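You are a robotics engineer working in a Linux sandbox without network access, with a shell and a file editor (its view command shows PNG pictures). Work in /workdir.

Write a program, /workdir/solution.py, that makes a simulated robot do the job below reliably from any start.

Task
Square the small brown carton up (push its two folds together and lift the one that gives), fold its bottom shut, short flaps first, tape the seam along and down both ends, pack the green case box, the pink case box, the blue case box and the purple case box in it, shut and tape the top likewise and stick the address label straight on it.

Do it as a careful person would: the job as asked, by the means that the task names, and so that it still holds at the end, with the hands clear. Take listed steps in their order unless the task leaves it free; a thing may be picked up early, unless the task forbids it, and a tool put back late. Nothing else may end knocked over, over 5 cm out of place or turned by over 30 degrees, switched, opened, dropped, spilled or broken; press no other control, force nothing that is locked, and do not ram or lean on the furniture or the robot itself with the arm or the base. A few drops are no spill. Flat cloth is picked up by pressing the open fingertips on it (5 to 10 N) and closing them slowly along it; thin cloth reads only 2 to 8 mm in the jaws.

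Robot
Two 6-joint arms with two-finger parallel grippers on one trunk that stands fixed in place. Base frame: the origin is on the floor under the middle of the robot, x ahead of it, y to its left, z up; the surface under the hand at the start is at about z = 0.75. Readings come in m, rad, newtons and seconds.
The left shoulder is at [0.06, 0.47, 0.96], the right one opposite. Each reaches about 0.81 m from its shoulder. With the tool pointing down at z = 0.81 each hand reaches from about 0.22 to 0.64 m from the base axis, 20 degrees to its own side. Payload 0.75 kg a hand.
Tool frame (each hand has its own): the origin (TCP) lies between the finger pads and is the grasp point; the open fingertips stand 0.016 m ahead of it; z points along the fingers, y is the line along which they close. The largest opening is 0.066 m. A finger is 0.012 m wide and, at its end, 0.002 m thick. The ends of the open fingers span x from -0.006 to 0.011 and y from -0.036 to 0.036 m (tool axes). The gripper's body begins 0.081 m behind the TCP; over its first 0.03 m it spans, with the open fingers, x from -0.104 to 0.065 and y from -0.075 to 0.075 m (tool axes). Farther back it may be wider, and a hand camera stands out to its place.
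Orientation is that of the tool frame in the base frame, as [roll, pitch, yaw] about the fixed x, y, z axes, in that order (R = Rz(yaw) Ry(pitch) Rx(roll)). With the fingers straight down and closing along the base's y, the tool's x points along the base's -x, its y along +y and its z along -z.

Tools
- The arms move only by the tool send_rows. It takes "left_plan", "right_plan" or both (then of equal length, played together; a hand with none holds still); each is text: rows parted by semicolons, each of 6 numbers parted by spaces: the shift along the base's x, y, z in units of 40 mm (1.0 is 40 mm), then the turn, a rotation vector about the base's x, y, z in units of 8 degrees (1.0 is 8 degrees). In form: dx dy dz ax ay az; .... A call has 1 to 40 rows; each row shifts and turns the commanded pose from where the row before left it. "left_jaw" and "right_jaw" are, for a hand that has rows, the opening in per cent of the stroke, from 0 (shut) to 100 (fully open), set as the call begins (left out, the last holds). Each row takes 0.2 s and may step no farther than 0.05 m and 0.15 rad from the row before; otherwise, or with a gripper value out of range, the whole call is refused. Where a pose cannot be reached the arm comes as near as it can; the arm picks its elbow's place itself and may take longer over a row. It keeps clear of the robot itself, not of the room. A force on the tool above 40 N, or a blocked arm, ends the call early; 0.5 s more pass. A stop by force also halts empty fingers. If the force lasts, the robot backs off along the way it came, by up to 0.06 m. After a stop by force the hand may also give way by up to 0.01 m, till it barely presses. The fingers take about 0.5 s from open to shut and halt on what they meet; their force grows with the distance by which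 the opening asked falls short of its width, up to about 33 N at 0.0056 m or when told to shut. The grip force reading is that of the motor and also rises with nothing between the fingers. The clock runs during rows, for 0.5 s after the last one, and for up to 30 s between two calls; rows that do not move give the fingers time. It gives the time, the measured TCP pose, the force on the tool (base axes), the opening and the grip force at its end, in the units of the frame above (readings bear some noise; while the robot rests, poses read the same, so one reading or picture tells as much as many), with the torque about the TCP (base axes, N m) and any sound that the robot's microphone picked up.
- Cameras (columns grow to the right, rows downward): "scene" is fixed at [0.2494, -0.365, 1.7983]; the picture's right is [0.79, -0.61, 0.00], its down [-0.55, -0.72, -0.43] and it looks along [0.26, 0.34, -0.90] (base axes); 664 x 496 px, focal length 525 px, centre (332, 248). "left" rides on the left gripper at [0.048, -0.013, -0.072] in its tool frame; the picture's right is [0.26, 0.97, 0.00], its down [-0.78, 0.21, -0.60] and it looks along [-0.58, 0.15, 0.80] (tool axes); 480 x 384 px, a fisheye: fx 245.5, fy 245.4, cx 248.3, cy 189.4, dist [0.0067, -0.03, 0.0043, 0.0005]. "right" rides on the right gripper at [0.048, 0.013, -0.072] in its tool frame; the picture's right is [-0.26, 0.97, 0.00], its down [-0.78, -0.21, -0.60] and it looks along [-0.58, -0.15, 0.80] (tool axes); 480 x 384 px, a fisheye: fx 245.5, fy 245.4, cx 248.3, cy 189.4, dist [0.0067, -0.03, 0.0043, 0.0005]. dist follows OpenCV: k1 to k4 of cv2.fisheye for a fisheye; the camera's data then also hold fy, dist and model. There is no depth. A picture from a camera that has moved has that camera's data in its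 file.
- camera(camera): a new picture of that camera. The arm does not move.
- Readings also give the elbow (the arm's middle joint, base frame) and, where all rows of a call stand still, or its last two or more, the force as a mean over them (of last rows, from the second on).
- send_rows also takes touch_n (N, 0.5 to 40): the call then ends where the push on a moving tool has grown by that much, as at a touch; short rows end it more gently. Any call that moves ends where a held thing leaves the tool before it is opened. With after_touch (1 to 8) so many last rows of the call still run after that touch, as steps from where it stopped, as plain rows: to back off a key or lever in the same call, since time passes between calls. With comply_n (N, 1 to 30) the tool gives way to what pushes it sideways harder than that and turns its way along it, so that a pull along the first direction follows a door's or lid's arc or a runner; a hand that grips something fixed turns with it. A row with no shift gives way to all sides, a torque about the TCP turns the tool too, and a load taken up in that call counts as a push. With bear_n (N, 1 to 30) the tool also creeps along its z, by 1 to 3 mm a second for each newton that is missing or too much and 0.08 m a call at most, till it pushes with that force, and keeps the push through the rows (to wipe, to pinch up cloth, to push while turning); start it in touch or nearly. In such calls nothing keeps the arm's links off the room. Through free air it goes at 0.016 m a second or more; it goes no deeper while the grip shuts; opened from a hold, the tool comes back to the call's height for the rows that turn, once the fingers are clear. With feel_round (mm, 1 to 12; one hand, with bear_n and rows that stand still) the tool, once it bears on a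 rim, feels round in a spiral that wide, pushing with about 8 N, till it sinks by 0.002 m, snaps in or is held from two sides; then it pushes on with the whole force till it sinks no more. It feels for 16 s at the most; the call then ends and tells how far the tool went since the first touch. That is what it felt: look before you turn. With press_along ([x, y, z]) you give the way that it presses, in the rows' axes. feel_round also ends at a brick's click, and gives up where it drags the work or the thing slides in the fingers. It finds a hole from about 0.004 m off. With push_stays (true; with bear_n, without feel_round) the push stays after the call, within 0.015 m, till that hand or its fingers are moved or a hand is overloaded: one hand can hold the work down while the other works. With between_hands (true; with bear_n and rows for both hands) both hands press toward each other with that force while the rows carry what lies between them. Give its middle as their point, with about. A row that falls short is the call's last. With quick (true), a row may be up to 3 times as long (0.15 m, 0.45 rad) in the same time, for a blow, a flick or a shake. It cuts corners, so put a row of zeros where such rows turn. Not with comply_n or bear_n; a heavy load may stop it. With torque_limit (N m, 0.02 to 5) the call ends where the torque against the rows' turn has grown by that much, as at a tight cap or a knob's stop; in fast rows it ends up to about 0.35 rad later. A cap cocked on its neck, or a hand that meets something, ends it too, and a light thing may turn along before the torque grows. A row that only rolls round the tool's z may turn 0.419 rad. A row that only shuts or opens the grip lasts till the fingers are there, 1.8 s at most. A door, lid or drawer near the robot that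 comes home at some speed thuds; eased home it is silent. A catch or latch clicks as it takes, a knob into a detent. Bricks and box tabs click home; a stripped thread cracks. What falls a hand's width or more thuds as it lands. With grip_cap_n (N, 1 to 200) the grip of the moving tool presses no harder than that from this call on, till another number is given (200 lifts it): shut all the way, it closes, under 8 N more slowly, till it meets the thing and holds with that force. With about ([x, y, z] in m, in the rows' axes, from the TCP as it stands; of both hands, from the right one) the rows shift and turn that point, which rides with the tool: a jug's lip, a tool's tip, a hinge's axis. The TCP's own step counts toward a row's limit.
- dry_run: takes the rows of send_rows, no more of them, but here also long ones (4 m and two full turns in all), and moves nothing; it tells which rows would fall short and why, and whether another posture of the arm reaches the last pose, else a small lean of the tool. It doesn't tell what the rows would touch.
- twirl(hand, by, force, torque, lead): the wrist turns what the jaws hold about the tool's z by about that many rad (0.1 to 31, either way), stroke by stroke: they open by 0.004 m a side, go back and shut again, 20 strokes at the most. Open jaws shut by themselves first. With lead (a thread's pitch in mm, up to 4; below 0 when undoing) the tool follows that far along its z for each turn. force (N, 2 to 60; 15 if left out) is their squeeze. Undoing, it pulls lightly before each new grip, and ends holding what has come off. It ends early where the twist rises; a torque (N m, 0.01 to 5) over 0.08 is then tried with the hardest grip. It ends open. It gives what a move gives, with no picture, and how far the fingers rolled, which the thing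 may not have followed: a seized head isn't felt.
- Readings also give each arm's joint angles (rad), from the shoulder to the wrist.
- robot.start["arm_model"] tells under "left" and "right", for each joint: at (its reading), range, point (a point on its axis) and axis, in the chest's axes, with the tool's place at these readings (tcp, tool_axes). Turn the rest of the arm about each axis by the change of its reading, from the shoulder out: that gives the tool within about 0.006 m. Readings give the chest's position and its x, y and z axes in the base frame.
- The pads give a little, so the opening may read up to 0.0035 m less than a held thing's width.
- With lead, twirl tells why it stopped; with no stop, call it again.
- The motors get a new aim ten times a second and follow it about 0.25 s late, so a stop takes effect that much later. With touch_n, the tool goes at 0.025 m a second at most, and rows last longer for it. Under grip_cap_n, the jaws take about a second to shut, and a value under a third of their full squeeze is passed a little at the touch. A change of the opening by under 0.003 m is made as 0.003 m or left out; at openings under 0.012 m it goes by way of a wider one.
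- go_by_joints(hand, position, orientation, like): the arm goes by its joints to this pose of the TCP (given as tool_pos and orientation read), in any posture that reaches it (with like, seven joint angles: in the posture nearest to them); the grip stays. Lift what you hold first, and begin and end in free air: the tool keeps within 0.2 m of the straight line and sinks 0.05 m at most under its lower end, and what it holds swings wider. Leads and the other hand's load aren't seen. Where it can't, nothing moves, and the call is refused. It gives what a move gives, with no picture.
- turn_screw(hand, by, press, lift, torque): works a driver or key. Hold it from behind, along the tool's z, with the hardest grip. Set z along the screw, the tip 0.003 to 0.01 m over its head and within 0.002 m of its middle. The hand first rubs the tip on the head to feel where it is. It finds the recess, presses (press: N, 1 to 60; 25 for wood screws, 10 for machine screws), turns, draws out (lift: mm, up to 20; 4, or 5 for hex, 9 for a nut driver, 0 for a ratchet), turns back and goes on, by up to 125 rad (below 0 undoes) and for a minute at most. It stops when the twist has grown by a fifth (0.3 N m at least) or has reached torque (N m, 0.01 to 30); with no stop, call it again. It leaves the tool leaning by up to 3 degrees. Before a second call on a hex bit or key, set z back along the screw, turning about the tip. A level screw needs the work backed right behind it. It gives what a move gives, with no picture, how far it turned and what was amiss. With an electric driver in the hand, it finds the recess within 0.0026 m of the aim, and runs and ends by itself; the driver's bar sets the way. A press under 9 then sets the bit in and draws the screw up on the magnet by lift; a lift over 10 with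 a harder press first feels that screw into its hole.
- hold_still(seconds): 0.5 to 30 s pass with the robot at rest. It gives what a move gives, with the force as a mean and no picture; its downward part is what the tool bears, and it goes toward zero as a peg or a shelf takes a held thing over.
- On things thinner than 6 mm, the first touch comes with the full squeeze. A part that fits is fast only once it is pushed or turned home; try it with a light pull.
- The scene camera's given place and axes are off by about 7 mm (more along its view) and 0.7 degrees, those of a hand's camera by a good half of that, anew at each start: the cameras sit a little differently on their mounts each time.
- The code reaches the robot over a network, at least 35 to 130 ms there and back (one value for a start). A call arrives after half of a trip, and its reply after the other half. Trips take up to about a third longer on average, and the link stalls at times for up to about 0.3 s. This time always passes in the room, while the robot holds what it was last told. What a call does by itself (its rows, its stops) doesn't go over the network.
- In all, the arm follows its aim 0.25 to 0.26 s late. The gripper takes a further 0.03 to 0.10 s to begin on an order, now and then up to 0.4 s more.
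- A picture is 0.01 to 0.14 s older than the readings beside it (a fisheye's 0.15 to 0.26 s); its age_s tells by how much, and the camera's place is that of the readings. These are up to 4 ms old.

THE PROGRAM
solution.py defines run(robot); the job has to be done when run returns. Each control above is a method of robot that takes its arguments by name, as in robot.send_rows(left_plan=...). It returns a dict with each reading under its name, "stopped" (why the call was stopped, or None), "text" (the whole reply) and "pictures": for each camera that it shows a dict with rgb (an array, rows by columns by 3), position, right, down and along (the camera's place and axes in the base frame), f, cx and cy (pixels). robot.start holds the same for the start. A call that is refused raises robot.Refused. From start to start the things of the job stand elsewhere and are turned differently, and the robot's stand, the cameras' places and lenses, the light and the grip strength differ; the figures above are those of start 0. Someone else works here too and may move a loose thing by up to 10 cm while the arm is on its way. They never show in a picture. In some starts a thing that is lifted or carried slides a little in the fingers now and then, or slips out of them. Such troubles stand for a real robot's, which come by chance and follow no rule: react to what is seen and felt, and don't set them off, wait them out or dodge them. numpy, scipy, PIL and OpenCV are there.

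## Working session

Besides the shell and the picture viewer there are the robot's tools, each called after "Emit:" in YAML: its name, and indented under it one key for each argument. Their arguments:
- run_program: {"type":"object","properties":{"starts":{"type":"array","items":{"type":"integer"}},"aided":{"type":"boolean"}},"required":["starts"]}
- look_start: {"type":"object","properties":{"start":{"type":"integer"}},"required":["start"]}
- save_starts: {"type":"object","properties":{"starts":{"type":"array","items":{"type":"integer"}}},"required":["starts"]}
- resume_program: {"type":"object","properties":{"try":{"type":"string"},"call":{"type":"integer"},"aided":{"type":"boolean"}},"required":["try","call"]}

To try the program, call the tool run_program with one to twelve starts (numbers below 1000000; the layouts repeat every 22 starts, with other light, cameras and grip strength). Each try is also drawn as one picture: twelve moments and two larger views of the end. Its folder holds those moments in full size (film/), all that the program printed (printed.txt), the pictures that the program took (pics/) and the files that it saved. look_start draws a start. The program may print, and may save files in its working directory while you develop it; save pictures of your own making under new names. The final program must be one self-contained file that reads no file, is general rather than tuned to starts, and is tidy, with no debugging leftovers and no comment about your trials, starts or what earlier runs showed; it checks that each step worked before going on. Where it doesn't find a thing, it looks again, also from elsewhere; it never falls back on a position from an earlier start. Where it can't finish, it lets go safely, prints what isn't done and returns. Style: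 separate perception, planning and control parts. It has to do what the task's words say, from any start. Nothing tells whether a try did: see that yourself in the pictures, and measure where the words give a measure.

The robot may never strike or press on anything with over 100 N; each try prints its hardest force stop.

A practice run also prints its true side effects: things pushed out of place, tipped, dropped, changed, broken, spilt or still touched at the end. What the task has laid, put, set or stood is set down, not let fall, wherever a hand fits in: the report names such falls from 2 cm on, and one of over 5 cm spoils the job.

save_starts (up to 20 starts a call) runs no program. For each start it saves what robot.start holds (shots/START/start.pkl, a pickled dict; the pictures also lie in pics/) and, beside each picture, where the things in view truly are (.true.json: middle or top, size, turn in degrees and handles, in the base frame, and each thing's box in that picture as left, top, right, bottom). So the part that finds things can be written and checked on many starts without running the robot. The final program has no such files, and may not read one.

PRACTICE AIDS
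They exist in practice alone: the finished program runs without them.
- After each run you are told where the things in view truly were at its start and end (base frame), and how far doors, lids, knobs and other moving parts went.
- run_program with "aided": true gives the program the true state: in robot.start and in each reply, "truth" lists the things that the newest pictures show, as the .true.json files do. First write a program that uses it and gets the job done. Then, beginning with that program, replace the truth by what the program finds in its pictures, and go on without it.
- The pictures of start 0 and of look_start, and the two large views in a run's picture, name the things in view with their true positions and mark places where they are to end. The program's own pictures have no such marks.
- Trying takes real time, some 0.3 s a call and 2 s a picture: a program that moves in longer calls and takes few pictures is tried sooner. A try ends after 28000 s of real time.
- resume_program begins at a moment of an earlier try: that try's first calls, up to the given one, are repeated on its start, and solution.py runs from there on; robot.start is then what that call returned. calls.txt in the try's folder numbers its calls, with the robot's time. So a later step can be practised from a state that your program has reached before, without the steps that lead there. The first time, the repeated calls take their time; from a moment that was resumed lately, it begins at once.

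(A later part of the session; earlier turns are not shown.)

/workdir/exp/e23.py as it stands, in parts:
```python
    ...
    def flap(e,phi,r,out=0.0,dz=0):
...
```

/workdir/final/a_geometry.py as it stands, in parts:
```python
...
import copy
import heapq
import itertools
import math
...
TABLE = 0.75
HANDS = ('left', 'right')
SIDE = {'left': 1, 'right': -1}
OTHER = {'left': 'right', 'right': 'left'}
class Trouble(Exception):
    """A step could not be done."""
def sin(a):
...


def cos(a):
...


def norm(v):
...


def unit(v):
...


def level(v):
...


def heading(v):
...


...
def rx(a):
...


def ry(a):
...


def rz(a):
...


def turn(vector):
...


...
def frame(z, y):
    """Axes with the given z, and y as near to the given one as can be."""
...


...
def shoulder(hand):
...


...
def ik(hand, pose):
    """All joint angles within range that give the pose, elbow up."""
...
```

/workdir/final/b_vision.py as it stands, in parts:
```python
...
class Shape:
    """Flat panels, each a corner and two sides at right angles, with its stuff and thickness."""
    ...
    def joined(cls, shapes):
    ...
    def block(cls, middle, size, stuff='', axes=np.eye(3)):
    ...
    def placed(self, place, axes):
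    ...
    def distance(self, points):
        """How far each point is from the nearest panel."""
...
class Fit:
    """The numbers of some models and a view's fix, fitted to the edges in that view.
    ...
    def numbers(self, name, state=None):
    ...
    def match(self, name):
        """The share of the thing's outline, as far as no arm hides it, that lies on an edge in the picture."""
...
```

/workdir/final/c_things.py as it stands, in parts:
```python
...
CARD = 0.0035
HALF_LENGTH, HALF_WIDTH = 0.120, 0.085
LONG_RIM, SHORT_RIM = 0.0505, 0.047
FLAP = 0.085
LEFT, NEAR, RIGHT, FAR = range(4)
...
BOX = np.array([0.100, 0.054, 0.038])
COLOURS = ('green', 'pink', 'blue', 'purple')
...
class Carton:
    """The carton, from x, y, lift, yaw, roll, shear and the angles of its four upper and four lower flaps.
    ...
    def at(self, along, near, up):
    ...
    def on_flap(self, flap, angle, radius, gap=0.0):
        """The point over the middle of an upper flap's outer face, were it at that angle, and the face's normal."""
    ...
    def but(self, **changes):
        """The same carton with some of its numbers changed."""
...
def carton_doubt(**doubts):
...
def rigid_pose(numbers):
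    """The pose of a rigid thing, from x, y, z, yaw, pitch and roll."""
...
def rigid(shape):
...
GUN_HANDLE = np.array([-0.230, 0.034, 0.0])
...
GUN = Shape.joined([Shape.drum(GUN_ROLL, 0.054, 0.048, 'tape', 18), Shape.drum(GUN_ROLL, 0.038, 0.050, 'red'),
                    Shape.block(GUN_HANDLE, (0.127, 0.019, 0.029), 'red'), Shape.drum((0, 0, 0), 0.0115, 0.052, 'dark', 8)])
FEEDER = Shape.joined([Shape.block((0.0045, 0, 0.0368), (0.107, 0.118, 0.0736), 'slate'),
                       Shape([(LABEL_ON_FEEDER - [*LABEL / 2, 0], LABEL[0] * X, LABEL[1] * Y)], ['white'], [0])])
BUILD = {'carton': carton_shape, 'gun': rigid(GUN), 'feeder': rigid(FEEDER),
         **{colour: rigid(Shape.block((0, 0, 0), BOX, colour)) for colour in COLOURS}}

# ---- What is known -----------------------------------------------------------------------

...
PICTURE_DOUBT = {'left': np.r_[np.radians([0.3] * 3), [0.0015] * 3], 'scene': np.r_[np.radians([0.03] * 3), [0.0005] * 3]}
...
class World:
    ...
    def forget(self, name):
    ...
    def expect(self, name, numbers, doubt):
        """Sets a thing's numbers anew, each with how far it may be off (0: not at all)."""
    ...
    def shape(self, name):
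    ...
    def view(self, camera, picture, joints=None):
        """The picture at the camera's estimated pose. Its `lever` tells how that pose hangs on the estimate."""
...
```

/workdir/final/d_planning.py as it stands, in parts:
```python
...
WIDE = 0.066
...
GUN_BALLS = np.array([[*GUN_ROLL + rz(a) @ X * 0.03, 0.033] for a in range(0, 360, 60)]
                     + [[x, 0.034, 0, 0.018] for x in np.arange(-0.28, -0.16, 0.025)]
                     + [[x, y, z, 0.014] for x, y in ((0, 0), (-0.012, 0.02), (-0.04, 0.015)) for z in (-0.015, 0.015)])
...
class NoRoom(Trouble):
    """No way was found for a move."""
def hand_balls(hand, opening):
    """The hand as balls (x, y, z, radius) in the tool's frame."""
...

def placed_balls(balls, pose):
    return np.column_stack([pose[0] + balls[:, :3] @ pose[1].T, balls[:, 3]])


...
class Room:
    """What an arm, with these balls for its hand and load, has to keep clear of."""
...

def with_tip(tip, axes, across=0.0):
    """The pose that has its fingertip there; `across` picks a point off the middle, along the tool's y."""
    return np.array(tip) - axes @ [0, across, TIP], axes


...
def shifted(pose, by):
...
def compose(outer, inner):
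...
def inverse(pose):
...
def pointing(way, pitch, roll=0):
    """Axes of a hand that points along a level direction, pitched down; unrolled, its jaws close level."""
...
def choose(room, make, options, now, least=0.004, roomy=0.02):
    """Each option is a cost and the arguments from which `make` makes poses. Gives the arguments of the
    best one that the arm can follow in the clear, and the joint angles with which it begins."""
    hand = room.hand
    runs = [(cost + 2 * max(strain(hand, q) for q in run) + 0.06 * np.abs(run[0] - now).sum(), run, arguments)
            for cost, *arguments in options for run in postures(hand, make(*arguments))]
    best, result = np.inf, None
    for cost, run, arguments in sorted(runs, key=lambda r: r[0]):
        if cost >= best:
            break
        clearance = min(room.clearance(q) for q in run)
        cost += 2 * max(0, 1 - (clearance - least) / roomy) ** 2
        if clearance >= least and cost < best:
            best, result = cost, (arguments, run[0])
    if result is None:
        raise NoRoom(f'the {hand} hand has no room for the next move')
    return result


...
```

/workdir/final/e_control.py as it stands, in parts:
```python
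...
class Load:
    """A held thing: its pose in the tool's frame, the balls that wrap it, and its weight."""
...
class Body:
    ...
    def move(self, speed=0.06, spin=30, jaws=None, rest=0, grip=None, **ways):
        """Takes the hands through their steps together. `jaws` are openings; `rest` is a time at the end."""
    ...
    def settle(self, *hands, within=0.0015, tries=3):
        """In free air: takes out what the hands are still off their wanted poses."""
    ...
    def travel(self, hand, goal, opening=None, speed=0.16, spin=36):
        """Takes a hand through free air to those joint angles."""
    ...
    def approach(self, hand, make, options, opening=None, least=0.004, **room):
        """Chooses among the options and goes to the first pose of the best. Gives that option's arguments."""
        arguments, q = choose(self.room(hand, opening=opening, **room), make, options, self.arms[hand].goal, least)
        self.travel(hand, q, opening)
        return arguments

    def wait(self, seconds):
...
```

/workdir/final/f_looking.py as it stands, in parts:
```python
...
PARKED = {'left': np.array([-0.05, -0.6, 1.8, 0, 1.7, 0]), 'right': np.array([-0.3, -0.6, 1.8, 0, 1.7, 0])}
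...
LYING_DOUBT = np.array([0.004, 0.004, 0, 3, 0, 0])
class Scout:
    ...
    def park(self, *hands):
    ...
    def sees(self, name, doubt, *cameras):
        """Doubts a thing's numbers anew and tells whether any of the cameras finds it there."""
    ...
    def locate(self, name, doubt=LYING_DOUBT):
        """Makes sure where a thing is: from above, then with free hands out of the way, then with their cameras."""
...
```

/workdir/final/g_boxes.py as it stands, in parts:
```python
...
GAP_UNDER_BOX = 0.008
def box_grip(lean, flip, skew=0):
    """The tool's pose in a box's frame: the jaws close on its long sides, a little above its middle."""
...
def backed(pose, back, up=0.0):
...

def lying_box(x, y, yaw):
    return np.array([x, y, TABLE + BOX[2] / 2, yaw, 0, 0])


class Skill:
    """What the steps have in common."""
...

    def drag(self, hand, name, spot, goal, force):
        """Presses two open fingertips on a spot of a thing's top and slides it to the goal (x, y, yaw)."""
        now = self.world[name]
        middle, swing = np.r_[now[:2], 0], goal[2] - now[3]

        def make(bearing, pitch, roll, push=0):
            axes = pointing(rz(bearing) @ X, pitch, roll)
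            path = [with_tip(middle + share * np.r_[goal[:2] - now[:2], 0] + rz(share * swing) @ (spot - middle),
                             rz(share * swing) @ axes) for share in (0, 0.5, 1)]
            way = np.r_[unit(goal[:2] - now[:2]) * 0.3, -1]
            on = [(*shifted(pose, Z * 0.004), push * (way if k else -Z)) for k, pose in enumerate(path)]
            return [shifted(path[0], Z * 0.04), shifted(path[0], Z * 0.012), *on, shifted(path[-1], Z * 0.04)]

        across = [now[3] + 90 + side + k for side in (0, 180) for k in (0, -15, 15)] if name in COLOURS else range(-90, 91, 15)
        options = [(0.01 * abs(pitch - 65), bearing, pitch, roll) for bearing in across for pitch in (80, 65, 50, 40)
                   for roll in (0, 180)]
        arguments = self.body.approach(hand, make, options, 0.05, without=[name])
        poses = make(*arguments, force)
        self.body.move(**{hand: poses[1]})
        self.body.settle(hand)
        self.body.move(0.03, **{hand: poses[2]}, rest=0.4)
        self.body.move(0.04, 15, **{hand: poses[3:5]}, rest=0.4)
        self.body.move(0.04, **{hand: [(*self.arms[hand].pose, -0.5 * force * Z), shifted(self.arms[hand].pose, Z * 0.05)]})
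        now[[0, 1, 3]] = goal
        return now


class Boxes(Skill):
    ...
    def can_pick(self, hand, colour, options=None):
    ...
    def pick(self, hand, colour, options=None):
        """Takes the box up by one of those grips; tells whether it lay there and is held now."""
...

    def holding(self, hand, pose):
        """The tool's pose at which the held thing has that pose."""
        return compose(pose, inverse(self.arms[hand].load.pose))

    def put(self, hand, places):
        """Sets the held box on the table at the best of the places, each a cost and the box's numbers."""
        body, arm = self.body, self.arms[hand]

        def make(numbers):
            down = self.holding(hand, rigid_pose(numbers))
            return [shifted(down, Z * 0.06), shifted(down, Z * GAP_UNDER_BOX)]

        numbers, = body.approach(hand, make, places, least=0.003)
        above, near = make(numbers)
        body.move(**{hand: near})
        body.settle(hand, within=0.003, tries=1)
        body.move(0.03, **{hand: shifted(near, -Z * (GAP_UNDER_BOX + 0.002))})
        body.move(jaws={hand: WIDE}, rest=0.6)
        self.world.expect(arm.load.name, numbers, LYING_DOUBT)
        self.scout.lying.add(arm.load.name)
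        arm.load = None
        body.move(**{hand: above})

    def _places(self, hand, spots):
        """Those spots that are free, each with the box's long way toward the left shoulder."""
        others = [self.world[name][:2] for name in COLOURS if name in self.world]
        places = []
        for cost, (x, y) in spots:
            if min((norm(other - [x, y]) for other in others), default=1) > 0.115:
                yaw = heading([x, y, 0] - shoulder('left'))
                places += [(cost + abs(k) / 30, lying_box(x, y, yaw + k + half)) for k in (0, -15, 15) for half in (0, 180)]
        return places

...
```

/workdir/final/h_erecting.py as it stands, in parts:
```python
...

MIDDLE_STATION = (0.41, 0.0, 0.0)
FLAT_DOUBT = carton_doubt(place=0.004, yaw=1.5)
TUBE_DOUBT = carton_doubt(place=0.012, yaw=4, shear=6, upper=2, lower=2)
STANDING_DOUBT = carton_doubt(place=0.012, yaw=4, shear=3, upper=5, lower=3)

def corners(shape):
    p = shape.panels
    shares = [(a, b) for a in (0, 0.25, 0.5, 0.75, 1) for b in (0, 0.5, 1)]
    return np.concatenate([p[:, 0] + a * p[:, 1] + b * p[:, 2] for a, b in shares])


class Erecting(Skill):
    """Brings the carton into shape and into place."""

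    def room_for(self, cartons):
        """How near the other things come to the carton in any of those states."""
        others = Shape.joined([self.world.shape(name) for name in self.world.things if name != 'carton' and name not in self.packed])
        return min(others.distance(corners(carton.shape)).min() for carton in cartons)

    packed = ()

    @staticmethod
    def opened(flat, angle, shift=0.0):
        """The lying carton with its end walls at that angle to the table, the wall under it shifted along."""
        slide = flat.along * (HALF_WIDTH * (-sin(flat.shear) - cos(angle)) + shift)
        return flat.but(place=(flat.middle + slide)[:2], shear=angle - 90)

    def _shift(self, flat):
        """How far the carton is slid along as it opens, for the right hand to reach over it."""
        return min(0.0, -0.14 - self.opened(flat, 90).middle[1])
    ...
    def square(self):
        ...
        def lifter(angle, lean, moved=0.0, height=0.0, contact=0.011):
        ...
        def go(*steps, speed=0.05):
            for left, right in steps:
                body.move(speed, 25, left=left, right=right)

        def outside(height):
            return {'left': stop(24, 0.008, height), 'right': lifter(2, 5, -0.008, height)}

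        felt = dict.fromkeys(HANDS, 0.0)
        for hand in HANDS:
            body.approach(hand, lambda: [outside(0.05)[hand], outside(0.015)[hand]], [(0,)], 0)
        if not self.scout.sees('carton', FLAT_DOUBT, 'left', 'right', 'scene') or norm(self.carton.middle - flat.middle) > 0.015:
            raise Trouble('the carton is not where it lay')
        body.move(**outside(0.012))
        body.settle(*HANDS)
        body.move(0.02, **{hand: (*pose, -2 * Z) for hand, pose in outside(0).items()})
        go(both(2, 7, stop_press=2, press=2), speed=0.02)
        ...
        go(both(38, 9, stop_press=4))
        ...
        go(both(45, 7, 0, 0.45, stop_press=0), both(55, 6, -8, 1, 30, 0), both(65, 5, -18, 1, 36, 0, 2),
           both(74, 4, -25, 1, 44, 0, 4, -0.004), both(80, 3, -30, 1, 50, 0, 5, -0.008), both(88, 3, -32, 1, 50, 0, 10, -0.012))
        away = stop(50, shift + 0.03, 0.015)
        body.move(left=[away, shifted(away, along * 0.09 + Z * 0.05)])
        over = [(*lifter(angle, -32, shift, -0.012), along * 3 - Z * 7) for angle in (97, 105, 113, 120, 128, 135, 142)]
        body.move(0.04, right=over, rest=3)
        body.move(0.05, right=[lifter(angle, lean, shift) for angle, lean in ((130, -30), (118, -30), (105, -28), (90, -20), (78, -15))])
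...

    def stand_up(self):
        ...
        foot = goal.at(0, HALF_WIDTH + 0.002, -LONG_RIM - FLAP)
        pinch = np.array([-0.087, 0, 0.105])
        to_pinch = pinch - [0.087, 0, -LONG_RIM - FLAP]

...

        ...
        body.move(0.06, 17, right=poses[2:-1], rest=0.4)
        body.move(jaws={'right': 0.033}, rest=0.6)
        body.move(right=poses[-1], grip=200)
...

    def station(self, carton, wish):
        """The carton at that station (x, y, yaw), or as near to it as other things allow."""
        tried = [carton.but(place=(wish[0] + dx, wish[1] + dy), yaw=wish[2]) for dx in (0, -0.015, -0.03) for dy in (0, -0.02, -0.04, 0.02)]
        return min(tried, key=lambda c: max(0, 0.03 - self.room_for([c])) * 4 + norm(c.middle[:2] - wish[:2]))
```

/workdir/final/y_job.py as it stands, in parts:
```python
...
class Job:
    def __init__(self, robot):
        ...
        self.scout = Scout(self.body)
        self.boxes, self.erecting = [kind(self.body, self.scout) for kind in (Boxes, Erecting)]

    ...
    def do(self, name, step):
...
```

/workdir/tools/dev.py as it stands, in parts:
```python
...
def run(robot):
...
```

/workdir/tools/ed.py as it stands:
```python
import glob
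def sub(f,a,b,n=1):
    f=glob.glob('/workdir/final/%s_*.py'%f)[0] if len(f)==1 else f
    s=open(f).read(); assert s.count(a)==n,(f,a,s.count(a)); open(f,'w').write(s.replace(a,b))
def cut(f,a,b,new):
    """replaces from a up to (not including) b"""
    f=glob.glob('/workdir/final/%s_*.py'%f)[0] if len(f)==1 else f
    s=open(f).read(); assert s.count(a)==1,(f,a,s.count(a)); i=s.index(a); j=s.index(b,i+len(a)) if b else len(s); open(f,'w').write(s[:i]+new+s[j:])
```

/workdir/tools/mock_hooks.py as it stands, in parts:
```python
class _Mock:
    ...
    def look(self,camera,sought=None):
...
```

View /workdir/view/a.png

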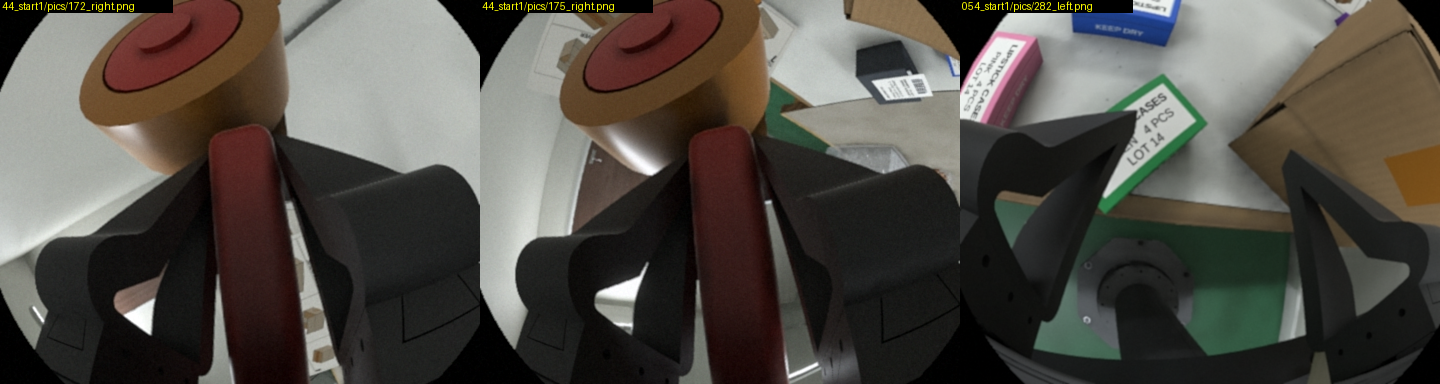

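```bash
cd /workdir; PYTHONPATH=tools python3 - <<'E'
from ed import *
cut('c','BUILD = {',"# ---- What is known",'''SHAPES = {'gun': GUN, 'feeder': FEEDER, **{colour: Shape.block((0, 0, 0), BOX, colour) for colour in COLOURS}}
BUILD = {'carton': carton_shape, **{name: rigid(shape) for name, shape in SHAPES.items()}}


def fit_held(view, name, pose, pivot, doubt, turns):
    """The pose of a held thing as the hand's own camera shows it, or None. It may have shifted and turned about
    the pivot as far as `doubt` tells (both in its own frame); the search starts from each of the turns."""
    def moved(numbers):
        axes = turn(np.radians(numbers[3:]))
        return pose[0] + pose[1] @ (pivot + numbers[:3] - axes @ pivot), pose[1] @ axes

    models = {name: (lambda numbers: SHAPES[name].placed(*moved(numbers)), np.zeros(6), np.arange(6))}
    covariance = np.diag(np.r_[PICTURE_DOUBT['left'] / 3, doubt] ** 2)
    fits = [Fit(view, models, np.zeros(12), covariance, (26, 18, 12, 8, 5, 4), np.r_[np.zeros(9), start]) for start in turns]
    best = max(fits, key=lambda fit: fit.match(name) * fit.agreed[name])
    return moved(best.numbers(name)) if best.agreed[name] >= 12 and best.match(name) > 0.35 else None


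''')
sub('d','def placed_balls(','''def hand_gap(hand, pose, shape, opening):
    """How near the hand, but for the ends of its fingers, comes to a shape."""
    balls = hand_balls(hand, opening)
    balls = placed_balls(balls[balls[:, 2] < -0.01], pose)
    return (shape.distance(balls[:, :3]) - balls[:, 3]).min()


def placed_balls(''')
sub('d','def with_tip(','''def clear_options(hand, make, options, shapes, opening, least=0.004):
    """Those options at whose poses the hand keeps clear of the shapes, one for each pose; tight ones cost more."""
    kept = []
    for cost, *arguments in options:
        gap = min(hand_gap(hand, pose[:2], shape, opening) for pose, shape in zip(make(*arguments), shapes) if shape)
        if gap >= least:
            kept.append((cost + max(0, 1 - gap / 0.012), *arguments))
    return kept


def with_tip(''')
# ---- boxes
cut('g','    def _places(self',None,'''    def _places(self, spots):
        """Places at those spots that are free, each with the box's long way toward the left shoulder or near it."""
        others = [self.world[name][:2] for name in COLOURS if name in self.world]
        return [(cost + abs(k) / 60, lying_box(x, y, heading([x, y, 0] - shoulder('left')) + k + half))
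                for cost, (x, y) in spots if min((norm(other - [x, y]) for other in others), default=1) > 0.115
                for k in swings for half in (0, 180)]

    def _draw_near(self, colour):
        """Slides a box that no hand can grip toward a shoulder, as far as there is room."""
        now = self.world[colour]
        others = Shape.joined([self.world.shape(name) for name in self.world.things if name != colour])
        tried = []
        for hand in HANDS:
            away = np.r_[now[:2], 0] - shoulder(hand) * [1, 1, 0]
            for bearing, swing in itertools.product(range(-60, 61, 20), (0, -20, 20)):
                for length in np.arange(0.02, 0.17, 0.02):
                    goal = lying_box(*(now[:3] - rz(bearing) @ unit(away) * length)[:2], now[3] + swing * min(1, length / 0.06))
                    if others.distance(corners(BUILD[colour](goal))).min() < 0.012:
                        break
                    line = goal[:3] - shoulder(hand)
                    reach = math.hypot(*line[:2]) - 0.13 * abs(cos(goal[3] - heading(line))) ** 3
                    tried.append((max(reach, 0.53) + 0.1 * length + 0.5 * norm(away), hand, goal[[0, 1, 3]]))
        for _, hand, goal in sorted(tried, key=lambda t: t[0])[:12]:
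            self.scout.park(OTHER[hand])
            try:
                self.world.expect(colour, self.drag(hand, colour, now[:3] + Z * BOX[2] / 2, goal, 4), 3 * LYING_DOUBT)
            except NoRoom:
                continue
            self.scout.park(hand)
            return self.scout.locate(colour, 3 * LYING_DOUBT)
        raise Trouble(f'the {colour} box cannot be reached')

    def clear_away(self, depth):
        """Moves the boxes that lie less far ahead than `depth` to the left, out of the way."""
        aside = [(3 * abs(x - 0.42) + 4 * abs(y - 0.43), (x, y)) for x in (0.36, 0.42, 0.48, 0.54) for y in (0.37, 0.43, 0.50, 0.56)]
        between_hands = [(3 * y, (x, y)) for x in (0.335, 0.36, 0.40) for y in (0.0, 0.03, 0.06, 0.09, 0.12)]
        for _ in range(16):
            in_way = sorted((c for c in COLOURS if self.world[c][0] < depth and self.world[c][1] < 0.33), key=lambda c: -self.world[c][1])
            if not in_way:
                return
            hand, colour = next((pair for pair in itertools.product(HANDS, in_way) if self.can_pick(*pair)), (None, in_way[0]))
            if hand is None:
                self._draw_near(colour)
                continue
            self.scout.park(OTHER[hand])
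            if self.pick(hand, colour):
                self.put(hand, self._places(aside, (0, -15, 15)) if hand == 'left' else self._places(between_hands, range(-90, 90, 15)))
                self.scout.look('scene')
        raise Trouble('the boxes could not be cleared away')

    def _into_slot(self, slot, held, tilt, half, swing):
        """The way down into a corner of the carton. The box is tilted there so that the hand clears the walls."""
        carton = self.carton
        axes = rz(carton.yaw + 90 + swing) @ rx(tilt * slot[1]) @ rz(half)
        height = TABLE + 2 * CARD + (BOX[1] * sin(tilt) + BOX[2] * cos(tilt)) / 2
        middle = np.r_[carton.at(0.057 * slot[0], 0.037 * slot[1], 0)[:2], height]
        return [compose((middle + Z * up - carton.near * slot[1] * inward, axes), inverse(held))
                for up, inward in ((0.21, 0), (0.11, 0), (GAP_UNDER_BOX, 0), (0.003, 0))]

    def pack(self, colour, slot):
        """Sets a box into the corner (along, near: each 1 or -1) of the open carton."""
        body, arm = self.body, self.arms['left']
        self.scout.locate('carton', STANDING_DOUBT / 2)
        ways = [(tilt / 40, tilt, half, 0) for tilt in (12, 15, 18, 21, 24) for half in (0, 180)]

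        def fitting(lean, flip, skew):
            held = inverse(box_grip(lean, flip, skew))
            room = Room('left', hand_balls('left', 0.062), [self.carton.shape])
            try:
                return choose(room, lambda *a: self._into_slot(slot, held, *a), ways, PARKED['left'], 0.001, 0.008)[2]
            except NoRoom:
                return np.inf

        costs = {lean: fitting(lean, 1, 0) for lean in range(-30, 31, 6)}
        grips = [(cost, lean * flip, flip, 0) for lean, cost in costs.items() if cost < np.inf for flip in (1, -1)]
        if not grips:
            raise NoRoom('the left hand finds no way into the carton')
        if not any(self.pick('left', colour, grips) for _ in range(4)):
            raise Trouble(f'the {colour} box was not gripped')

        def make(*way):
            return self._into_slot(slot, arm.load.pose, *way)

        way, q, _ = choose(body.room('left', opening=0.056), lambda *a: make(*a)[:3], ways, arm.goal, -0.003, 0.008)
        body.travel('left', q)
        self.check_load('left')
        self.scout.sees('carton', STANDING_DOUBT / 4, 'scene', 'left')
        poses = make(*way)
        body.move(left=poses[:2])
        body.settle('left')
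        body.move(0.04, left=poses[2])
        body.settle('left', within=0.003, tries=1)
        body.move(0.02, left=shifted(poses[3], -Z * 0.004))
        body.move(jaws={'left': 0.064}, rest=0.8)
        middle = compose(arm.wanted, arm.load.pose)[0]
        arm.load = None
        self.world.expect(colour, lying_box(*middle[:2], self.carton.yaw + 90) + np.r_[0, 0, 2 * CARD, 0, 0, 0], 2 * LYING_DOUBT)
        body.move(0.04, left=backed(arm.wanted, 0.035))
        body.move(left=poses[1::-1])


''')
sub('g','def _places(self, spots):','def _places(self, spots, swings):')
sub('g','''    def drag(self''','''    def holding(self, hand, pose):
        """The tool's pose at which the held thing has that pose."""
        return compose(pose, inverse(self.arms[hand].load.pose))

    def check_load(self, hand):
        """Makes sure that the hand still holds its load, and takes up how that lies in the fingers."""
        arm = self.arms[hand]
        load = arm.load
        if arm.gap < 0.015:
            arm.load = None
            raise Trouble(f'the {load.name} has slipped out of the fingers')
        self.body.move(**{hand: []}, rest=0.4)
        pose = fit_held(self.body.view(hand), load.name, compose(arm.pose, load.pose), inverse(load.pose)[0],
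                        [0.005, 0.001, 0.005, 2.5, 7, 2.5], [Y * swing for swing in (0, -7, 7)])
        if pose is not None:
            load.pose = compose(inverse(arm.pose), pose)

    def drag(self''')
cut('g','''    def holding(self, hand, pose):
        """The tool's pose at which the held thing has that pose."""
        return compose(pose, inverse(self.arms[hand].load.pose))

    def put(''','self, hand, places','    def put(')
sub('g','def lying_box(','''def corners(shape):
    p = shape.panels
    return np.concatenate([p[:, 0] + a * p[:, 1] + b * p[:, 2] for a in (0, 0.25, 0.5, 0.75, 1) for b in (0, 0.5, 1)])


def lying_box(''')
cut('h','def corners(','class Erecting','')
sub('d','best, result = cost, (arguments, run[0])','best, result = cost, (arguments, run[0], cost)')
sub('d','''best one that the arm can follow in the clear, and the joint angles with which it begins."""''','''best one that the arm can follow in the clear, the joint angles with which it begins, and its whole cost."""''')
sub('e','arguments, q = choose(','arguments, q, _ = choose(')
# ---- erecting
sub('h','MIDDLE_STATION = (0.41, 0.0, 0.0)\n','MIDDLE_STATION = (0.40, 0.03, 0.0)\nTAPING_STATION = (0.435, -0.16, 55.0)\n')
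cut('h','        others = Shape.joined([self.world.shape(name) for name in self.world.things if name','    @staticmethod','''        others = Shape.joined([self.world.shape(name) for name in self.scout.lying - {'carton'}])
        return min(others.distance(corners(carton.shape)).min() for carton in cartons)

''')
sub('h','''            for left, right in steps:
                body.move(speed, 25, left=left, right=right)
''','''            body.move(speed, 25, left=[left for left, _ in steps], right=[right for _, right in steps])
''')
sub('h','both(74, 4, -25, 1, 44, 0, 4, -0.004), both(80, 3, -30, 1, 50, 0, 5, -0.008), both(88, 3, -32, 1, 50, 0, 10, -0.012))','both(74, 4, -25, 1, 44, 0, 4), both(80, 3, -30, 1, 50, 0, 6, -0.002), both(88, 3, -32, 1, 50, 0, 10, -0.004))')
sub('h','lifter(angle, -32, shift, -0.012), along * 3 - Z * 7) for angle in (97, 105, 113, 120, 128, 135, 142)]','lifter(angle, -32, shift, -0.004), along * 3 - Z * 10) for angle in (97, 105, 113, 120, 128, 137)]')
sub('h','body.move(0.04, right=over, rest=3)','body.move(0.04, right=over, rest=4)')
cut('h','        pinch = np.array([-0.087','        if not self.scout.sees(','''        to_pinch = np.array([0.174, 0, 0.105 + LONG_RIM + FLAP])

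        def make(yaw, flip, last_bend):
            def hand(place, carton_yaw, roll, bend):
                return place, rz(carton_yaw) @ ry(roll + bend) @ rx(yaw) @ frame(-Z, flip * X)

            start = self.carton.at(0, -0.087, 0.105)
            hanging = foot + rz(goal.yaw) @ ry(-38) @ to_pinch + Z * 0.012
            poses = [hand(start + (hanging - start) * [share, share, min(1, 1.2 * share)], tube.yaw + (goal.yaw - tube.yaw) * share,
                          52 * share - 90, 12 * (1 - share)) for share in np.linspace(0, 1, 5)]
            poses += [hand(foot + rz(goal.yaw) @ ry(38 * share - 38) @ (to_pinch - X * 0.05 * sin(last_bend * share)) - Z * 0.002,
                           goal.yaw, 38 * share - 38, -last_bend * share) for share in np.linspace(0, 1, 5)]
            return [backed(poses[0], 0.075), *poses, backed(poses[-1], 0.065)]

        options = [(abs(yaw - 25) / 40 + bend / 15, yaw, flip, bend) for yaw in (15, 25, 35, 45) for flip in (1, -1) for bend in (0, 8, 16)]
        arguments = body.approach('right', make, options, 0.046, without=['carton'])
''')
sub('h',"body.move(jaws={'right': 0.033}, rest=0.6)","body.move(jaws={'right': 0.05}, rest=0.6)")
cut('h','    def station(self',None,'''    def station(self, carton, wish):
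        """The carton at that station (x, y, yaw), or as near to it as other things allow."""
        tried = [carton.but(place=(wish[0] + dx, wish[1] + dy), yaw=wish[2]) for dx in (0, -0.015) for dy in (0, -0.02, -0.04, 0.02, 0.04)]
        return min(tried, key=lambda c: max(0, 0.03 - self.room_for([c])) * 4 + norm(c.middle[:2] - wish[:2]))

    def moved_to(self, goal):
        """Expects the carton there, with the boxes in it."""
        now = self.carton
        for colour in set(COLOURS) - self.scout.lying:
            self.world.forget(colour)
        self.world.expect('carton', goal.numbers, self.world.doubt('carton'))

    def slide(self, wish):
        """Takes the standing carton between two fingertips on its end walls and slides it to the station."""
        for _ in range(4):
            self.scout.locate('carton', self.doubt)
            now = self.carton
            goal = self.station(now, wish)
            if norm(goal.middle - now.middle) < 0.012 and abs(goal.yaw - now.yaw) < 4:
                return
            self._slide(now, goal)
        raise Trouble('the carton does not stay where it is put')

    def _slide(self, now, goal):
        body, shares = self.body, (0, 0, 0.25, 0.5, 0.75, 1, 1)
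        gaps_, forces = (0.025, 0, 0, 0, 0, 0, 0.025), (0, 4, 4, 4, 4, 4, 0)

        def states(start):
            return [Carton(start.numbers + (goal.numbers - start.numbers) * share) for share in shares]

        def way(hand, cartons, follow, offset, pitch, roll):
            poses = []
            for carton, gap, force in zip(cartons, gaps_, forces):
                out = carton.along * SIDE[hand]
                axes = pointing(rz(offset - (1 - follow) * carton.yaw) @ -out, pitch, roll)
                poses.append((*with_tip(carton.middle + out * (HALF_LENGTH + CARD + 0.004 + gap), axes), -out * force))
            return poses

        cartons, chosen = states(now), {}
        options = [(abs(1 - follow) + abs(pitch - 35) / 40 + abs(offset) / 40, follow, offset, pitch, roll)
                   for follow in (1, 0.7, 0.45, 0.25) for offset in (0, -12, 12) for pitch in (25, 35, 45) for roll in (0, 90, -90)]
        for hand in HANDS:
            make = functools.partial(way, hand, cartons)
            fit = clear_options(hand, make, options, [carton.shape for carton in cartons], 0)
            chosen[hand] = body.approach(hand, make, fit, 0, without=['carton', OTHER[hand]])
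        if not self.scout.sees('carton', self.doubt, 'scene') or norm(self.carton.middle - now.middle) > 0.012:
            return
        ways = {hand: way(hand, states(self.carton), *chosen[hand]) for hand in HANDS}
        body.move(0.03, **{hand: poses[1] for hand, poses in ways.items()}, rest=0.2)
        body.move(0.05, 15, **{hand: poses[2:-1] for hand, poses in ways.items()}, rest=0.4)
        body.move(0.03, **{hand: poses[-1] for hand, poses in ways.items()})
        self.moved_to(goal)
        self.scout.park(*HANDS)

    @property
    def doubt(self):
        return carton_doubt(place=0.008, yaw=3, shear=2, upper=5 * (self.carton.upper.min() < 85))

    def turn_over(self):
        """Clasps the end walls between both hands' open fingertips, lifts the carton and rolls it half round."""
        body = self.body
        self.scout.locate('carton', self.doubt)
        now = self.carton
        goal = self.station(now.but(upper=now.lower[[0, 3, 2, 1]], lower=90), MIDDLE_STATION)
        high = TABLE + math.hypot(LONG_RIM + FLAP, HALF_WIDTH + CARD) + 0.015
        keys = [(0.025, 0, 0, 0, 0), (0, 0, 0, 0, 9), (0, 0, 0, 1, 9), *[(0, roll, roll / 180, 1, 9) for roll in range(15, 181, 15)],
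                (0, 180, 1, 0.1, 9), (0, 180, 1, 0, 9), (0.025, 180, 1, 0, 0)]

        def way(hand, start, flip, pitch, last_pitch):
            poses = []
            for gap, roll, share, lift, force in keys:
                middle = start.middle + (goal.middle - start.middle) * share
                middle[2] += (high - middle[2]) * lift
                axes = rz(start.yaw + (goal.yaw - start.yaw) * share) @ ry(roll)
                out = axes @ Y * SIDE[hand]
                hand_axes = axes @ pointing(-Y * SIDE[hand], (pitch if roll < 90 else last_pitch) * cos(roll), flip)
                poses.append((*with_tip(middle + out * (HALF_LENGTH + CARD + 0.002 + gap), hand_axes), -out * force))
            return poses

        options = [((pitch + last) / 60, flip, pitch, last) for flip in (0, 180) for pitch in (10, 20, 30) for last in (15, 25, 35)]
        chosen = {hand: body.approach(hand, functools.partial(way, hand, now), options, WIDE, without=['carton', OTHER[hand]])
                  for hand in HANDS}
        if not self.scout.sees('carton', self.doubt, 'scene') or norm(self.carton.middle - now.middle) > 0.012:
            raise Trouble('the carton is not where it stood')
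        ways = {hand: way(hand, self.carton, *chosen[hand]) for hand in HANDS}
        body.move(0.03, **{hand: poses[1] for hand, poses in ways.items()}, rest=0.4)
        body.move(0.04, 22, **{hand: poses[2:-2] for hand, poses in ways.items()})
        body.move(0.02, **{hand: shifted(poses[-2], -Z * 0.002) for hand, poses in ways.items()}, rest=0.2)
        body.move(0.02, **{hand: poses[-1] for hand, poses in ways.items()})
        self.moved_to(goal)
        self.scout.park(*HANDS)
        self.scout.locate('carton', self.doubt)


''')
sub('a','import heapq\n','import functools\nimport heapq\n')
cut('y',"        self.boxes, self.erecting =","    def do(",'''        self.boxes, self.erecting, self.folding, self.taping = [kind(self.body, self.scout) for kind in (Boxes, Erecting, Folding, Taping)]

    def steps(self):
        boxes, erecting, folding, taping = self.boxes, self.erecting, self.folding, self.taping
        slots = ((-1, -1), (-1, 1), (1, -1), (1, 1))

        def closing(end):
            return [(end + ' middle', lambda: erecting.slide(MIDDLE_STATION)),
                    (end + ' short', lambda: folding.short_flaps(137 if end == 'b' else 124)),
                    (end + ' long', folding.long_flaps),
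                    (end + ' slide', lambda: erecting.slide(TAPING_STATION)),
                    (end + ' gun', taping.take_gun),
                    (end + ' tape', taping.tape),
                    (end + ' back', taping.put_gun),
                    (end + ' return', lambda: erecting.slide(MIDDLE_STATION))]

        return [('survey', self.scout.survey),
                ('clear', lambda: boxes.clear_away(0.56)),
                ('flat', erecting.place_flat),
                ('fetch', lambda: boxes.clear_away(1)),
                ('square', erecting.square),
                ('stand', erecting.stand_up),
                *closing('b'),
                ('flip', erecting.turn_over),
                *[(colour, functools.partial(boxes.pack, colour, slot)) for colour, slot in zip(COLOURS, slots)],
                *closing('t')]

''')
E
cat > final/i_folding.py <<'E'
# ======================================================================================
# The steps: folding the flaps
# ======================================================================================

END_FLAP = {'left': LEFT, 'right': RIGHT}
FOLDED_DOUBT = carton_doubt(place=0.008, yaw=3, shear=2, upper=9)
SET_SHARE = 0.6
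SETTING_TIME = 12


class Folding(Skill):
    """Creased card springs back, and the light carton slides from any push that nothing balances. So the flaps
    are bent in pairs or with the carton pressed down, and held until the creases have set."""

    def short_flaps(self, deepest):
        """Bends both short flaps far in at once, so that they come to rest nearly level."""
        body = self.body
        self.scout.locate('carton', STANDING_DOUBT / 2)
        before = self.carton

        def push(hand, angle, gap=0.0, force=3.5):
            tip, normal = self.carton.on_flap(END_FLAP[hand], angle, 0.062, 0.0035 + gap)
            way = -level(self.carton.out[END_FLAP[hand]])
            return (*with_tip(tip, pointing(way, np.interp(angle, (0, 90, 140), (40, 48, 61)))), -normal * force * (gap == 0))

        def both(*steps, speed=0.05, rest=0.0):
            body.move(speed, rest=rest, **{hand: [push(hand, *step) for step in steps] for hand in HANDS})

        first = before.upper[[LEFT, RIGHT]].min()
        for hand in HANDS:
            body.approach(hand, lambda: [push(hand, first, 0.022), push(hand, deepest)], [(0,)], 0, without=['carton'])
        if not self.scout.sees('carton', STANDING_DOUBT / 3, 'left', 'right', 'scene') or norm(self.carton.middle - before.middle) > 0.012:
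            raise Trouble('the carton is not where it stood')
        both((first, 0.012))
        body.settle(*HANDS)
        if first < 30:
            both((first, 0, 0), (15,), (30,), (45,), (60,), (45, 0, 1), (28, 0, 0), (45,))
        both(*[(angle,) for angle in np.linspace(max(first, 60), deepest, 6)], rest=0.4)
        body.wait(SETTING_TIME)
        both((deepest - 15, 0, 2), (100, 0, 1), (80, 0, 0), (60, 0.02), (40, 0.04))
        self.world.expect('carton', self.carton.but(short=SET_SHARE * deepest, shear=0).numbers, FOLDED_DOUBT)
        self.scout.park(*HANDS)
        self.scout.locate('carton', FOLDED_DOUBT)
        if self.carton.upper[[LEFT, RIGHT]].min() < SET_SHARE * deepest - 14:
            raise Trouble('the short flaps did not stay down')

    def _fork(self, inset, height, roll, opening=WIDE, force=0.0):
        """The left hand astride the near flap's end: one fingertip is over the short flap, the other outside."""
        carton = self.carton
        tip = carton.at(HALF_LENGTH - inset, HALF_WIDTH - 0.042 - roll * 4e-5, LONG_RIM + height)
        return (*with_tip(tip, pointing(-carton.along, 30, -roll), opening / 2 + 0.001), -Z * force)

    def _thumb(self, height, force=0.0, inset=0.028):
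        """The right fingertips over the short flap at their end."""
        carton = self.carton
        return (*with_tip(carton.at(inset - HALF_LENGTH, -0.025, LONG_RIM + height), pointing(carton.along, 34)), -Z * force)

    def _on_long(self, hand, angle, gap, force, yaw, pitch):
        """The left fingertips on the middle of the near flap, or the right ones on the far flap."""
        carton = self.carton
        tip, normal = carton.on_flap(*{'left': (NEAR, angle, 0.048), 'right': (FAR, angle, 0.062)}[hand], 0.004 + gap)
        way = rz(yaw) @ carton.along * -SIDE[hand]
        return (*with_tip(tip + carton.along * 0.006 * SIDE[hand], pointing(way, pitch)), -normal * force)

    def long_flaps(self):
        """Both hands press the short flaps down while the left one rolls the near flap in over them. The left hand
        then shuts that flap and presses on it while the right one shuts the far flap."""
        body, fork, thumb, before = self.body, self._fork, self._thumb, self.carton
        rolls = (35, 48, 60, 75, 90, 102)
        body.approach('right', lambda: [thumb(0.05), thumb(-0.008)], [(0,)], 0, without=['carton'])
        body.approach('left', lambda: [fork(-0.02, 0.06, 15), fork(0.028, 0, 25), *[fork(0.028, 0, roll) for roll in rolls],
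                                       fork(-0.045, 0.02, 75)], [(0,)], WIDE, without=['carton'])
        if not self.scout.sees('carton', FOLDED_DOUBT / 3, 'left', 'right', 'scene') or norm(self.carton.middle - before.middle) > 0.012:
            raise Trouble('the carton is not where it stood')
        body.move(left=[fork(-0.01, 0.05, 15), fork(0.022, 0.035, 15)], right=[thumb(0.04), thumb(0.035)])
        body.settle(*HANDS)
        body.move(0.04, left=[fork(0.028, 0.006, 20), fork(0.028, -0.004, 25, force=15)], right=[thumb(0.006), thumb(-0.007, 12)])
        body.move(0.05, 20, left=[fork(0.028, -0.004, roll, force=15) for roll in rolls])
        for opening in (0.057, 0.048, 0.040):
            body.move(jaws={'left': opening}, left=fork(0.028, -0.004, rolls[-1], opening, 15), grip=200, rest=0.4)
        body.wait(6)
        body.move(right=thumb(-0.007, 16), left=fork(0.028, -0.002, 98, 0.040, 2))
        body.move(jaws={'left': WIDE}, left=fork(0.028, 0.005, 90), rest=0.4)
        body.move(left=[fork(0, 0.008, 82), fork(-0.045, 0.02, 75)])
        self.world.expect('carton', self.carton.but(upper=[86, 38, 100, self.carton.upper[FAR]]).numbers, FOLDED_DOUBT)
        self.scout.sees('carton', FOLDED_DOUBT, 'scene', 'left')
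        first = self.carton.upper[NEAR]
        if first < 22:
            raise Trouble('the near flap did not bend')
        self._shut(first)

    def _shut(self, first):
        body, carton, on_long = self.body, self.carton, self._on_long
        sweep = Shape.joined([carton.but(upper=[90, 90, 90, angle]).shape for angle in (0, 25, 45, 65)])

        def near_way(yaw, pitch):
            return [on_long('left', first, 0.03, 0, yaw, pitch), on_long('left', first, 0, 0, yaw, pitch), on_long('left', 90, 0, 0, yaw, pitch)]

        options = [(abs(yaw - 20) / 40 + abs(pitch - 50) / 30, yaw, pitch) for yaw in (0, 10, 20, 30, 40) for pitch in (40, 50, 60)]
        options = clear_options('left', near_way, options, [carton.shape, carton.shape, sweep], 0, 0.001)
        left = body.approach('left', near_way, options, 0, without=['carton'])
        body.move(left=on_long('left', first, 0.01, 0, *left))
        body.settle('left')
        body.move(0.04, left=[*[on_long('left', angle, 0, 6, *left) for angle in np.linspace(first, 90, 5)], on_long('left', 90, 0, 16, *left)])
        body.move(0.04, right=[self._thumb(0, 0), self._thumb(0.03, 0, 0.01), self._thumb(0.05, 0, -0.03)])
        last = carton.upper[FAR]
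        self.world.expect('carton', carton.but(upper=[90, 90, 90, last]).numbers, FOLDED_DOUBT / 3)

        def far_way(yaw, pitch):
            return [on_long('right', last, 0.035, 0, yaw, pitch), *[on_long('right', angle, 0, 0, yaw, pitch) for angle in (last, 45, 90)]]

        options = [(abs(yaw - 10) / 30 + abs(pitch - 45) / 30, yaw, pitch) for yaw in (-10, 0, 10, 20) for pitch in (35, 45, 55)]
        right = body.approach('right', far_way, options, 0, without=['carton'])
        self.scout.sees('carton', FOLDED_DOUBT / 3, 'scene')
        body.move(right=on_long('right', last, 0.018, 0, *right))
        body.settle('right')
        pushes = [on_long('right', angle, 0, 5 * (angle > last), *right) for angle in np.linspace(last, 90, 8)]
        holds = [(*self.arms['left'].wanted, -Z * 16 - push[2] * [1, 1, 0]) for push in pushes]
        body.move(0.04, right=pushes + [on_long('right', 90, 0, 9, *right)], left=holds + [(*self.arms['left'].wanted, -Z * 10)])
        body.wait(SETTING_TIME)
        back = [(90, 0, 5), (78, 0, 3), (66, 0, 1.5), (54, 0.002, 0), (48, 0.025, 0)]
        body.move(0.04, left=[on_long('left', *step, *left) for step in back], right=[on_long('right', *step, *right) for step in back])
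        self.world.expect('carton', self.carton.but(short=86, long=SET_SHARE * 90).numbers, FOLDED_DOUBT)
        self.scout.park(*HANDS)
        self.scout.locate('carton', FOLDED_DOUBT)
        if self.carton.upper[[NEAR, FAR]].min() < 44:
            raise Trouble('the long flaps did not stay down')


E
cat > final/j_taping.py <<'E'
# ======================================================================================
# The steps: taping
# ======================================================================================

GUN_WEIGHT = 3.5
ROLLER = 0.0115
TOP = LONG_RIM + CARD
END = HALF_LENGTH + CARD


def gun_grip(tilt):
    """The tool's pose in the gun's frame. It grips deep and from behind, so that the handle's tail bears on the hand."""
    axes = frame([sin(tilt), 0, -cos(tilt)], -Y)
    return np.array([-0.19, GUN_HANDLE[1], 0]) + axes[:, 2] * 0.0106, axes


class Taping(Skill):
    """Works the tape gun with the right hand."""

    gun_place = None

    def _gun_at(self, along, height, slope, aside=0.0):
        """The tool's pose with the roller there, measured from the middle of the top, and the handle raised by `slope`."""
        carton = self.carton
        forward = -carton.along * cos(slope) - Z * sin(slope)
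        axes = np.column_stack([forward, np.cross(carton.near, forward), carton.near])
        return self.holding('right', (carton.at(along, aside, TOP + height), axes))

    def _ready(self):
        return self._gun_at(-END - 0.07, 0.03, 68)

    def take_gun(self):
        body, arm = self.body, self.arms['right']

        def make():
            grip = compose(rigid_pose(self.world['gun']), gun_grip(41))
            return [shifted(grip, Z * height) for height in (0.08, 0.03, 0, 0.13)]

        for _ in range(4):
            before = self.world['gun']
            body.travel('right', min(ik('right', make()[0]), key=lambda q: abs(q[3] + q[5] + math.pi), default=arm.goal), 0.05)
            if not self.scout.sees('gun', LYING_DOUBT, 'right', 'scene'):
                self.scout.locate('gun')
            elif norm(self.world['gun'][:2] - before[:2]) < 0.015 and abs(self.world['gun'][3] - before[3]) < 6:
                break
        else:
            raise Trouble('the tape gun is not where it lay')
        poses = make()
        body.move(right=poses[1])
        body.settle('right')
        body.move(0.03, right=poses[2])
        body.settle('right', within=0.002, tries=2)
        body.move(jaws={'right': 0}, grip=200, rest=1.0)
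        if not 0.016 < arm.gap < 0.027:
            raise Trouble('the tape gun was not gripped')
        self.gun_place = self.world['gun']
        arm.load = Load('gun', inverse(gun_grip(33)), GUN_BALLS, GUN_WEIGHT)
        self.world.forget('gun')
        self.scout.lying.discard('gun')
        body.move(0.04, right=poses[3], rest=2)
        self.check_load('right')

    def _hold_flaps(self):
        """The left fingertips press both long flaps shut near the left end."""
        body, carton = self.body, self.carton

        def make(height, pitch, force=0):
            return (*with_tip(self.carton.at(0.088, 0, TOP + height), pointing(-self.carton.along, pitch)), -Z * force)

        body.approach('left', lambda: [make(0.075, 38), make(0, 26)], [(0,)], WIDE, without=['carton'])
        if not self.scout.sees('carton', FOLDED_DOUBT / 2, 'left', 'scene') or norm(self.carton.middle - carton.middle) > 0.012:
            raise Trouble('the carton is not where it stood')
        body.move(left=make(0.055, 38))
        body.settle('left')
        body.move(0.03, left=[make(0.035, 36, 3), make(0.015, 32, 8), make(0.004, 26, 18)])
        self.world.expect('carton', self.carton.but(upper=90).numbers, FOLDED_DOUBT)
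        self.scout.sees('carton', carton_doubt(place=0.004, yaw=2, long=3), 'scene')

    def _hold_side(self):
        """The left fingertips press the carton down at its far side, clear of the gun."""
        def make(yaw, pitch, height=0.03, force=0):
            carton = self.carton
            axes = pointing(rz(yaw) @ carton.near, pitch)
            return [(*with_tip(carton.at(-0.01, -0.058, TOP + height), axes), -Z * force)]

        options = [(abs(yaw) / 30 + abs(pitch - 30) / 20, yaw, pitch) for yaw in (0, 15, 30, 45) for pitch in (25, 32, 40)]
        chosen = self.body.approach('left', make, options, 0)
        self.body.move(left=make(*chosen, 0.012))
        self.body.settle('left')
        self.body.move(0.03, left=make(*chosen, 0.004, 18))

    def _lift_left(self):
        arm = self.arms['left']
        self.body.move(0.04, left=[(*arm.wanted, np.zeros(3)), shifted(arm.wanted, Z * 0.035)])

    def _roll(self, *steps, speed=0.05):
        """Each step: the roller's place along and over the top, the handle's slope, and the push inward and down."""
        along, poses, hold = self.carton.along, [], []
        for a, height, slope, inward, down in steps:
            poses.append((*self._gun_at(a, height, slope), along * inward - Z * down))
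            hold.append((*self.arms['left'].wanted, self.arms['left'].push * Z - along * inward))
        self.body.move(speed, 20, right=poses, **({'left': hold} if self.arms['left'].push.any() else {}))

    def tape(self):
        """Rolls the tape up the right end wall, along the seam and down the left end wall, and pulls it off."""
        body, wall, on_top = self.body, END + ROLLER, ROLLER
        self._hold_flaps()
        body.move(0.08, 22, right=self._ready())
        self.check_load('right')
        body.move(right=[self._gun_at(-wall - 0.04, -0.05, 80), self._gun_at(-wall - 0.012, -0.05, 84)])
        body.settle('right')
        self._roll((-wall, -0.05, 84, 4, 0), (-wall, -0.048, 84, 10, 0), (-wall, -0.04, 84, 10, 0), speed=0.02)
        self._roll((-wall, -0.015, 79, 10, 1), (-wall + 0.001, 0.003, 73, 9, 3), (-END + 0.002, on_top, 66, 5, 7),
                   (-0.10, on_top, 64, 2, 9), (-0.06, on_top, 60, 2, 9))
        self._lift_left()
        body.move(left=shifted(self.arms['left'].wanted, -self.carton.near * 0.14 + self.carton.along * 0.02))
        self._hold_side()
        self._roll(*[(a, on_top, slope, 2, 9) for a, slope in ((-0.02, 54), (0.03, 46), (0.08, 36), (0.118, 26))])
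        self._roll((END + 0.007, 0.009, 18, -3, 6), (wall, 0, 11, -7, 2), (wall, -0.012, 8, -9, 0), (wall, -0.055, 8, -9, 0), speed=0.025)
        self._roll((wall + 0.012, -0.052, 10, 0, 0), (wall + 0.06, -0.03, 20, 0, 0), (wall + 0.12, 0.03, 30, 0, 0))
        self._lift_left()
        self.scout.park('left')

    def put_gun(self):
        """Lays the gun down where it was taken from."""
        body, arm = self.body, self.arms['right']
        body.move(0.08, 22, right=[self._gun_at(0.12, 0.07, 35), self._gun_at(-0.05, 0.07, 50), self._ready()])
        lying = rigid_pose(self.gun_place)
        body.move(0.08, 22, right=shifted(self.holding('right', lying), Z * 0.11))
        self.check_load('right')
        down = self.holding('right', lying)
        body.move(right=shifted(down, Z * 0.012))
        body.settle('right', within=0.003, tries=2)
        arm.load = None
        body.move(0.02, right=shifted(down, -Z * 0.001), rest=0.4)
        body.move(jaws={'right': 0.05}, rest=0.8)
        body.move(right=[backed(down, 0.02, 0.01), backed(down, 0.03, 0.08)])
        self.world.expect('gun', self.gun_place, LYING_DOUBT)
        self.scout.lying.add('gun')
        self.scout.sees('gun', 2 * LYING_DOUBT, 'right')
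        self.scout.park('right')


E
cat >> tools/mock_hooks.py <<'E'
def mock_more(m):
    Skill.check_load=lambda self,hand:None
E
python3 tools/mock2.py 1
```

```text
 1 (9s) FAILED b tape #161 Trouble('the right arm cannot follow its way') point:1053 < move:1124 < _roll:1990 < tape:2001 < do:2069
t432 n161 _slide:1710 l q5 0.1; park:1228 l q5 0.0; take_gun:1929 r q5 0.0
```

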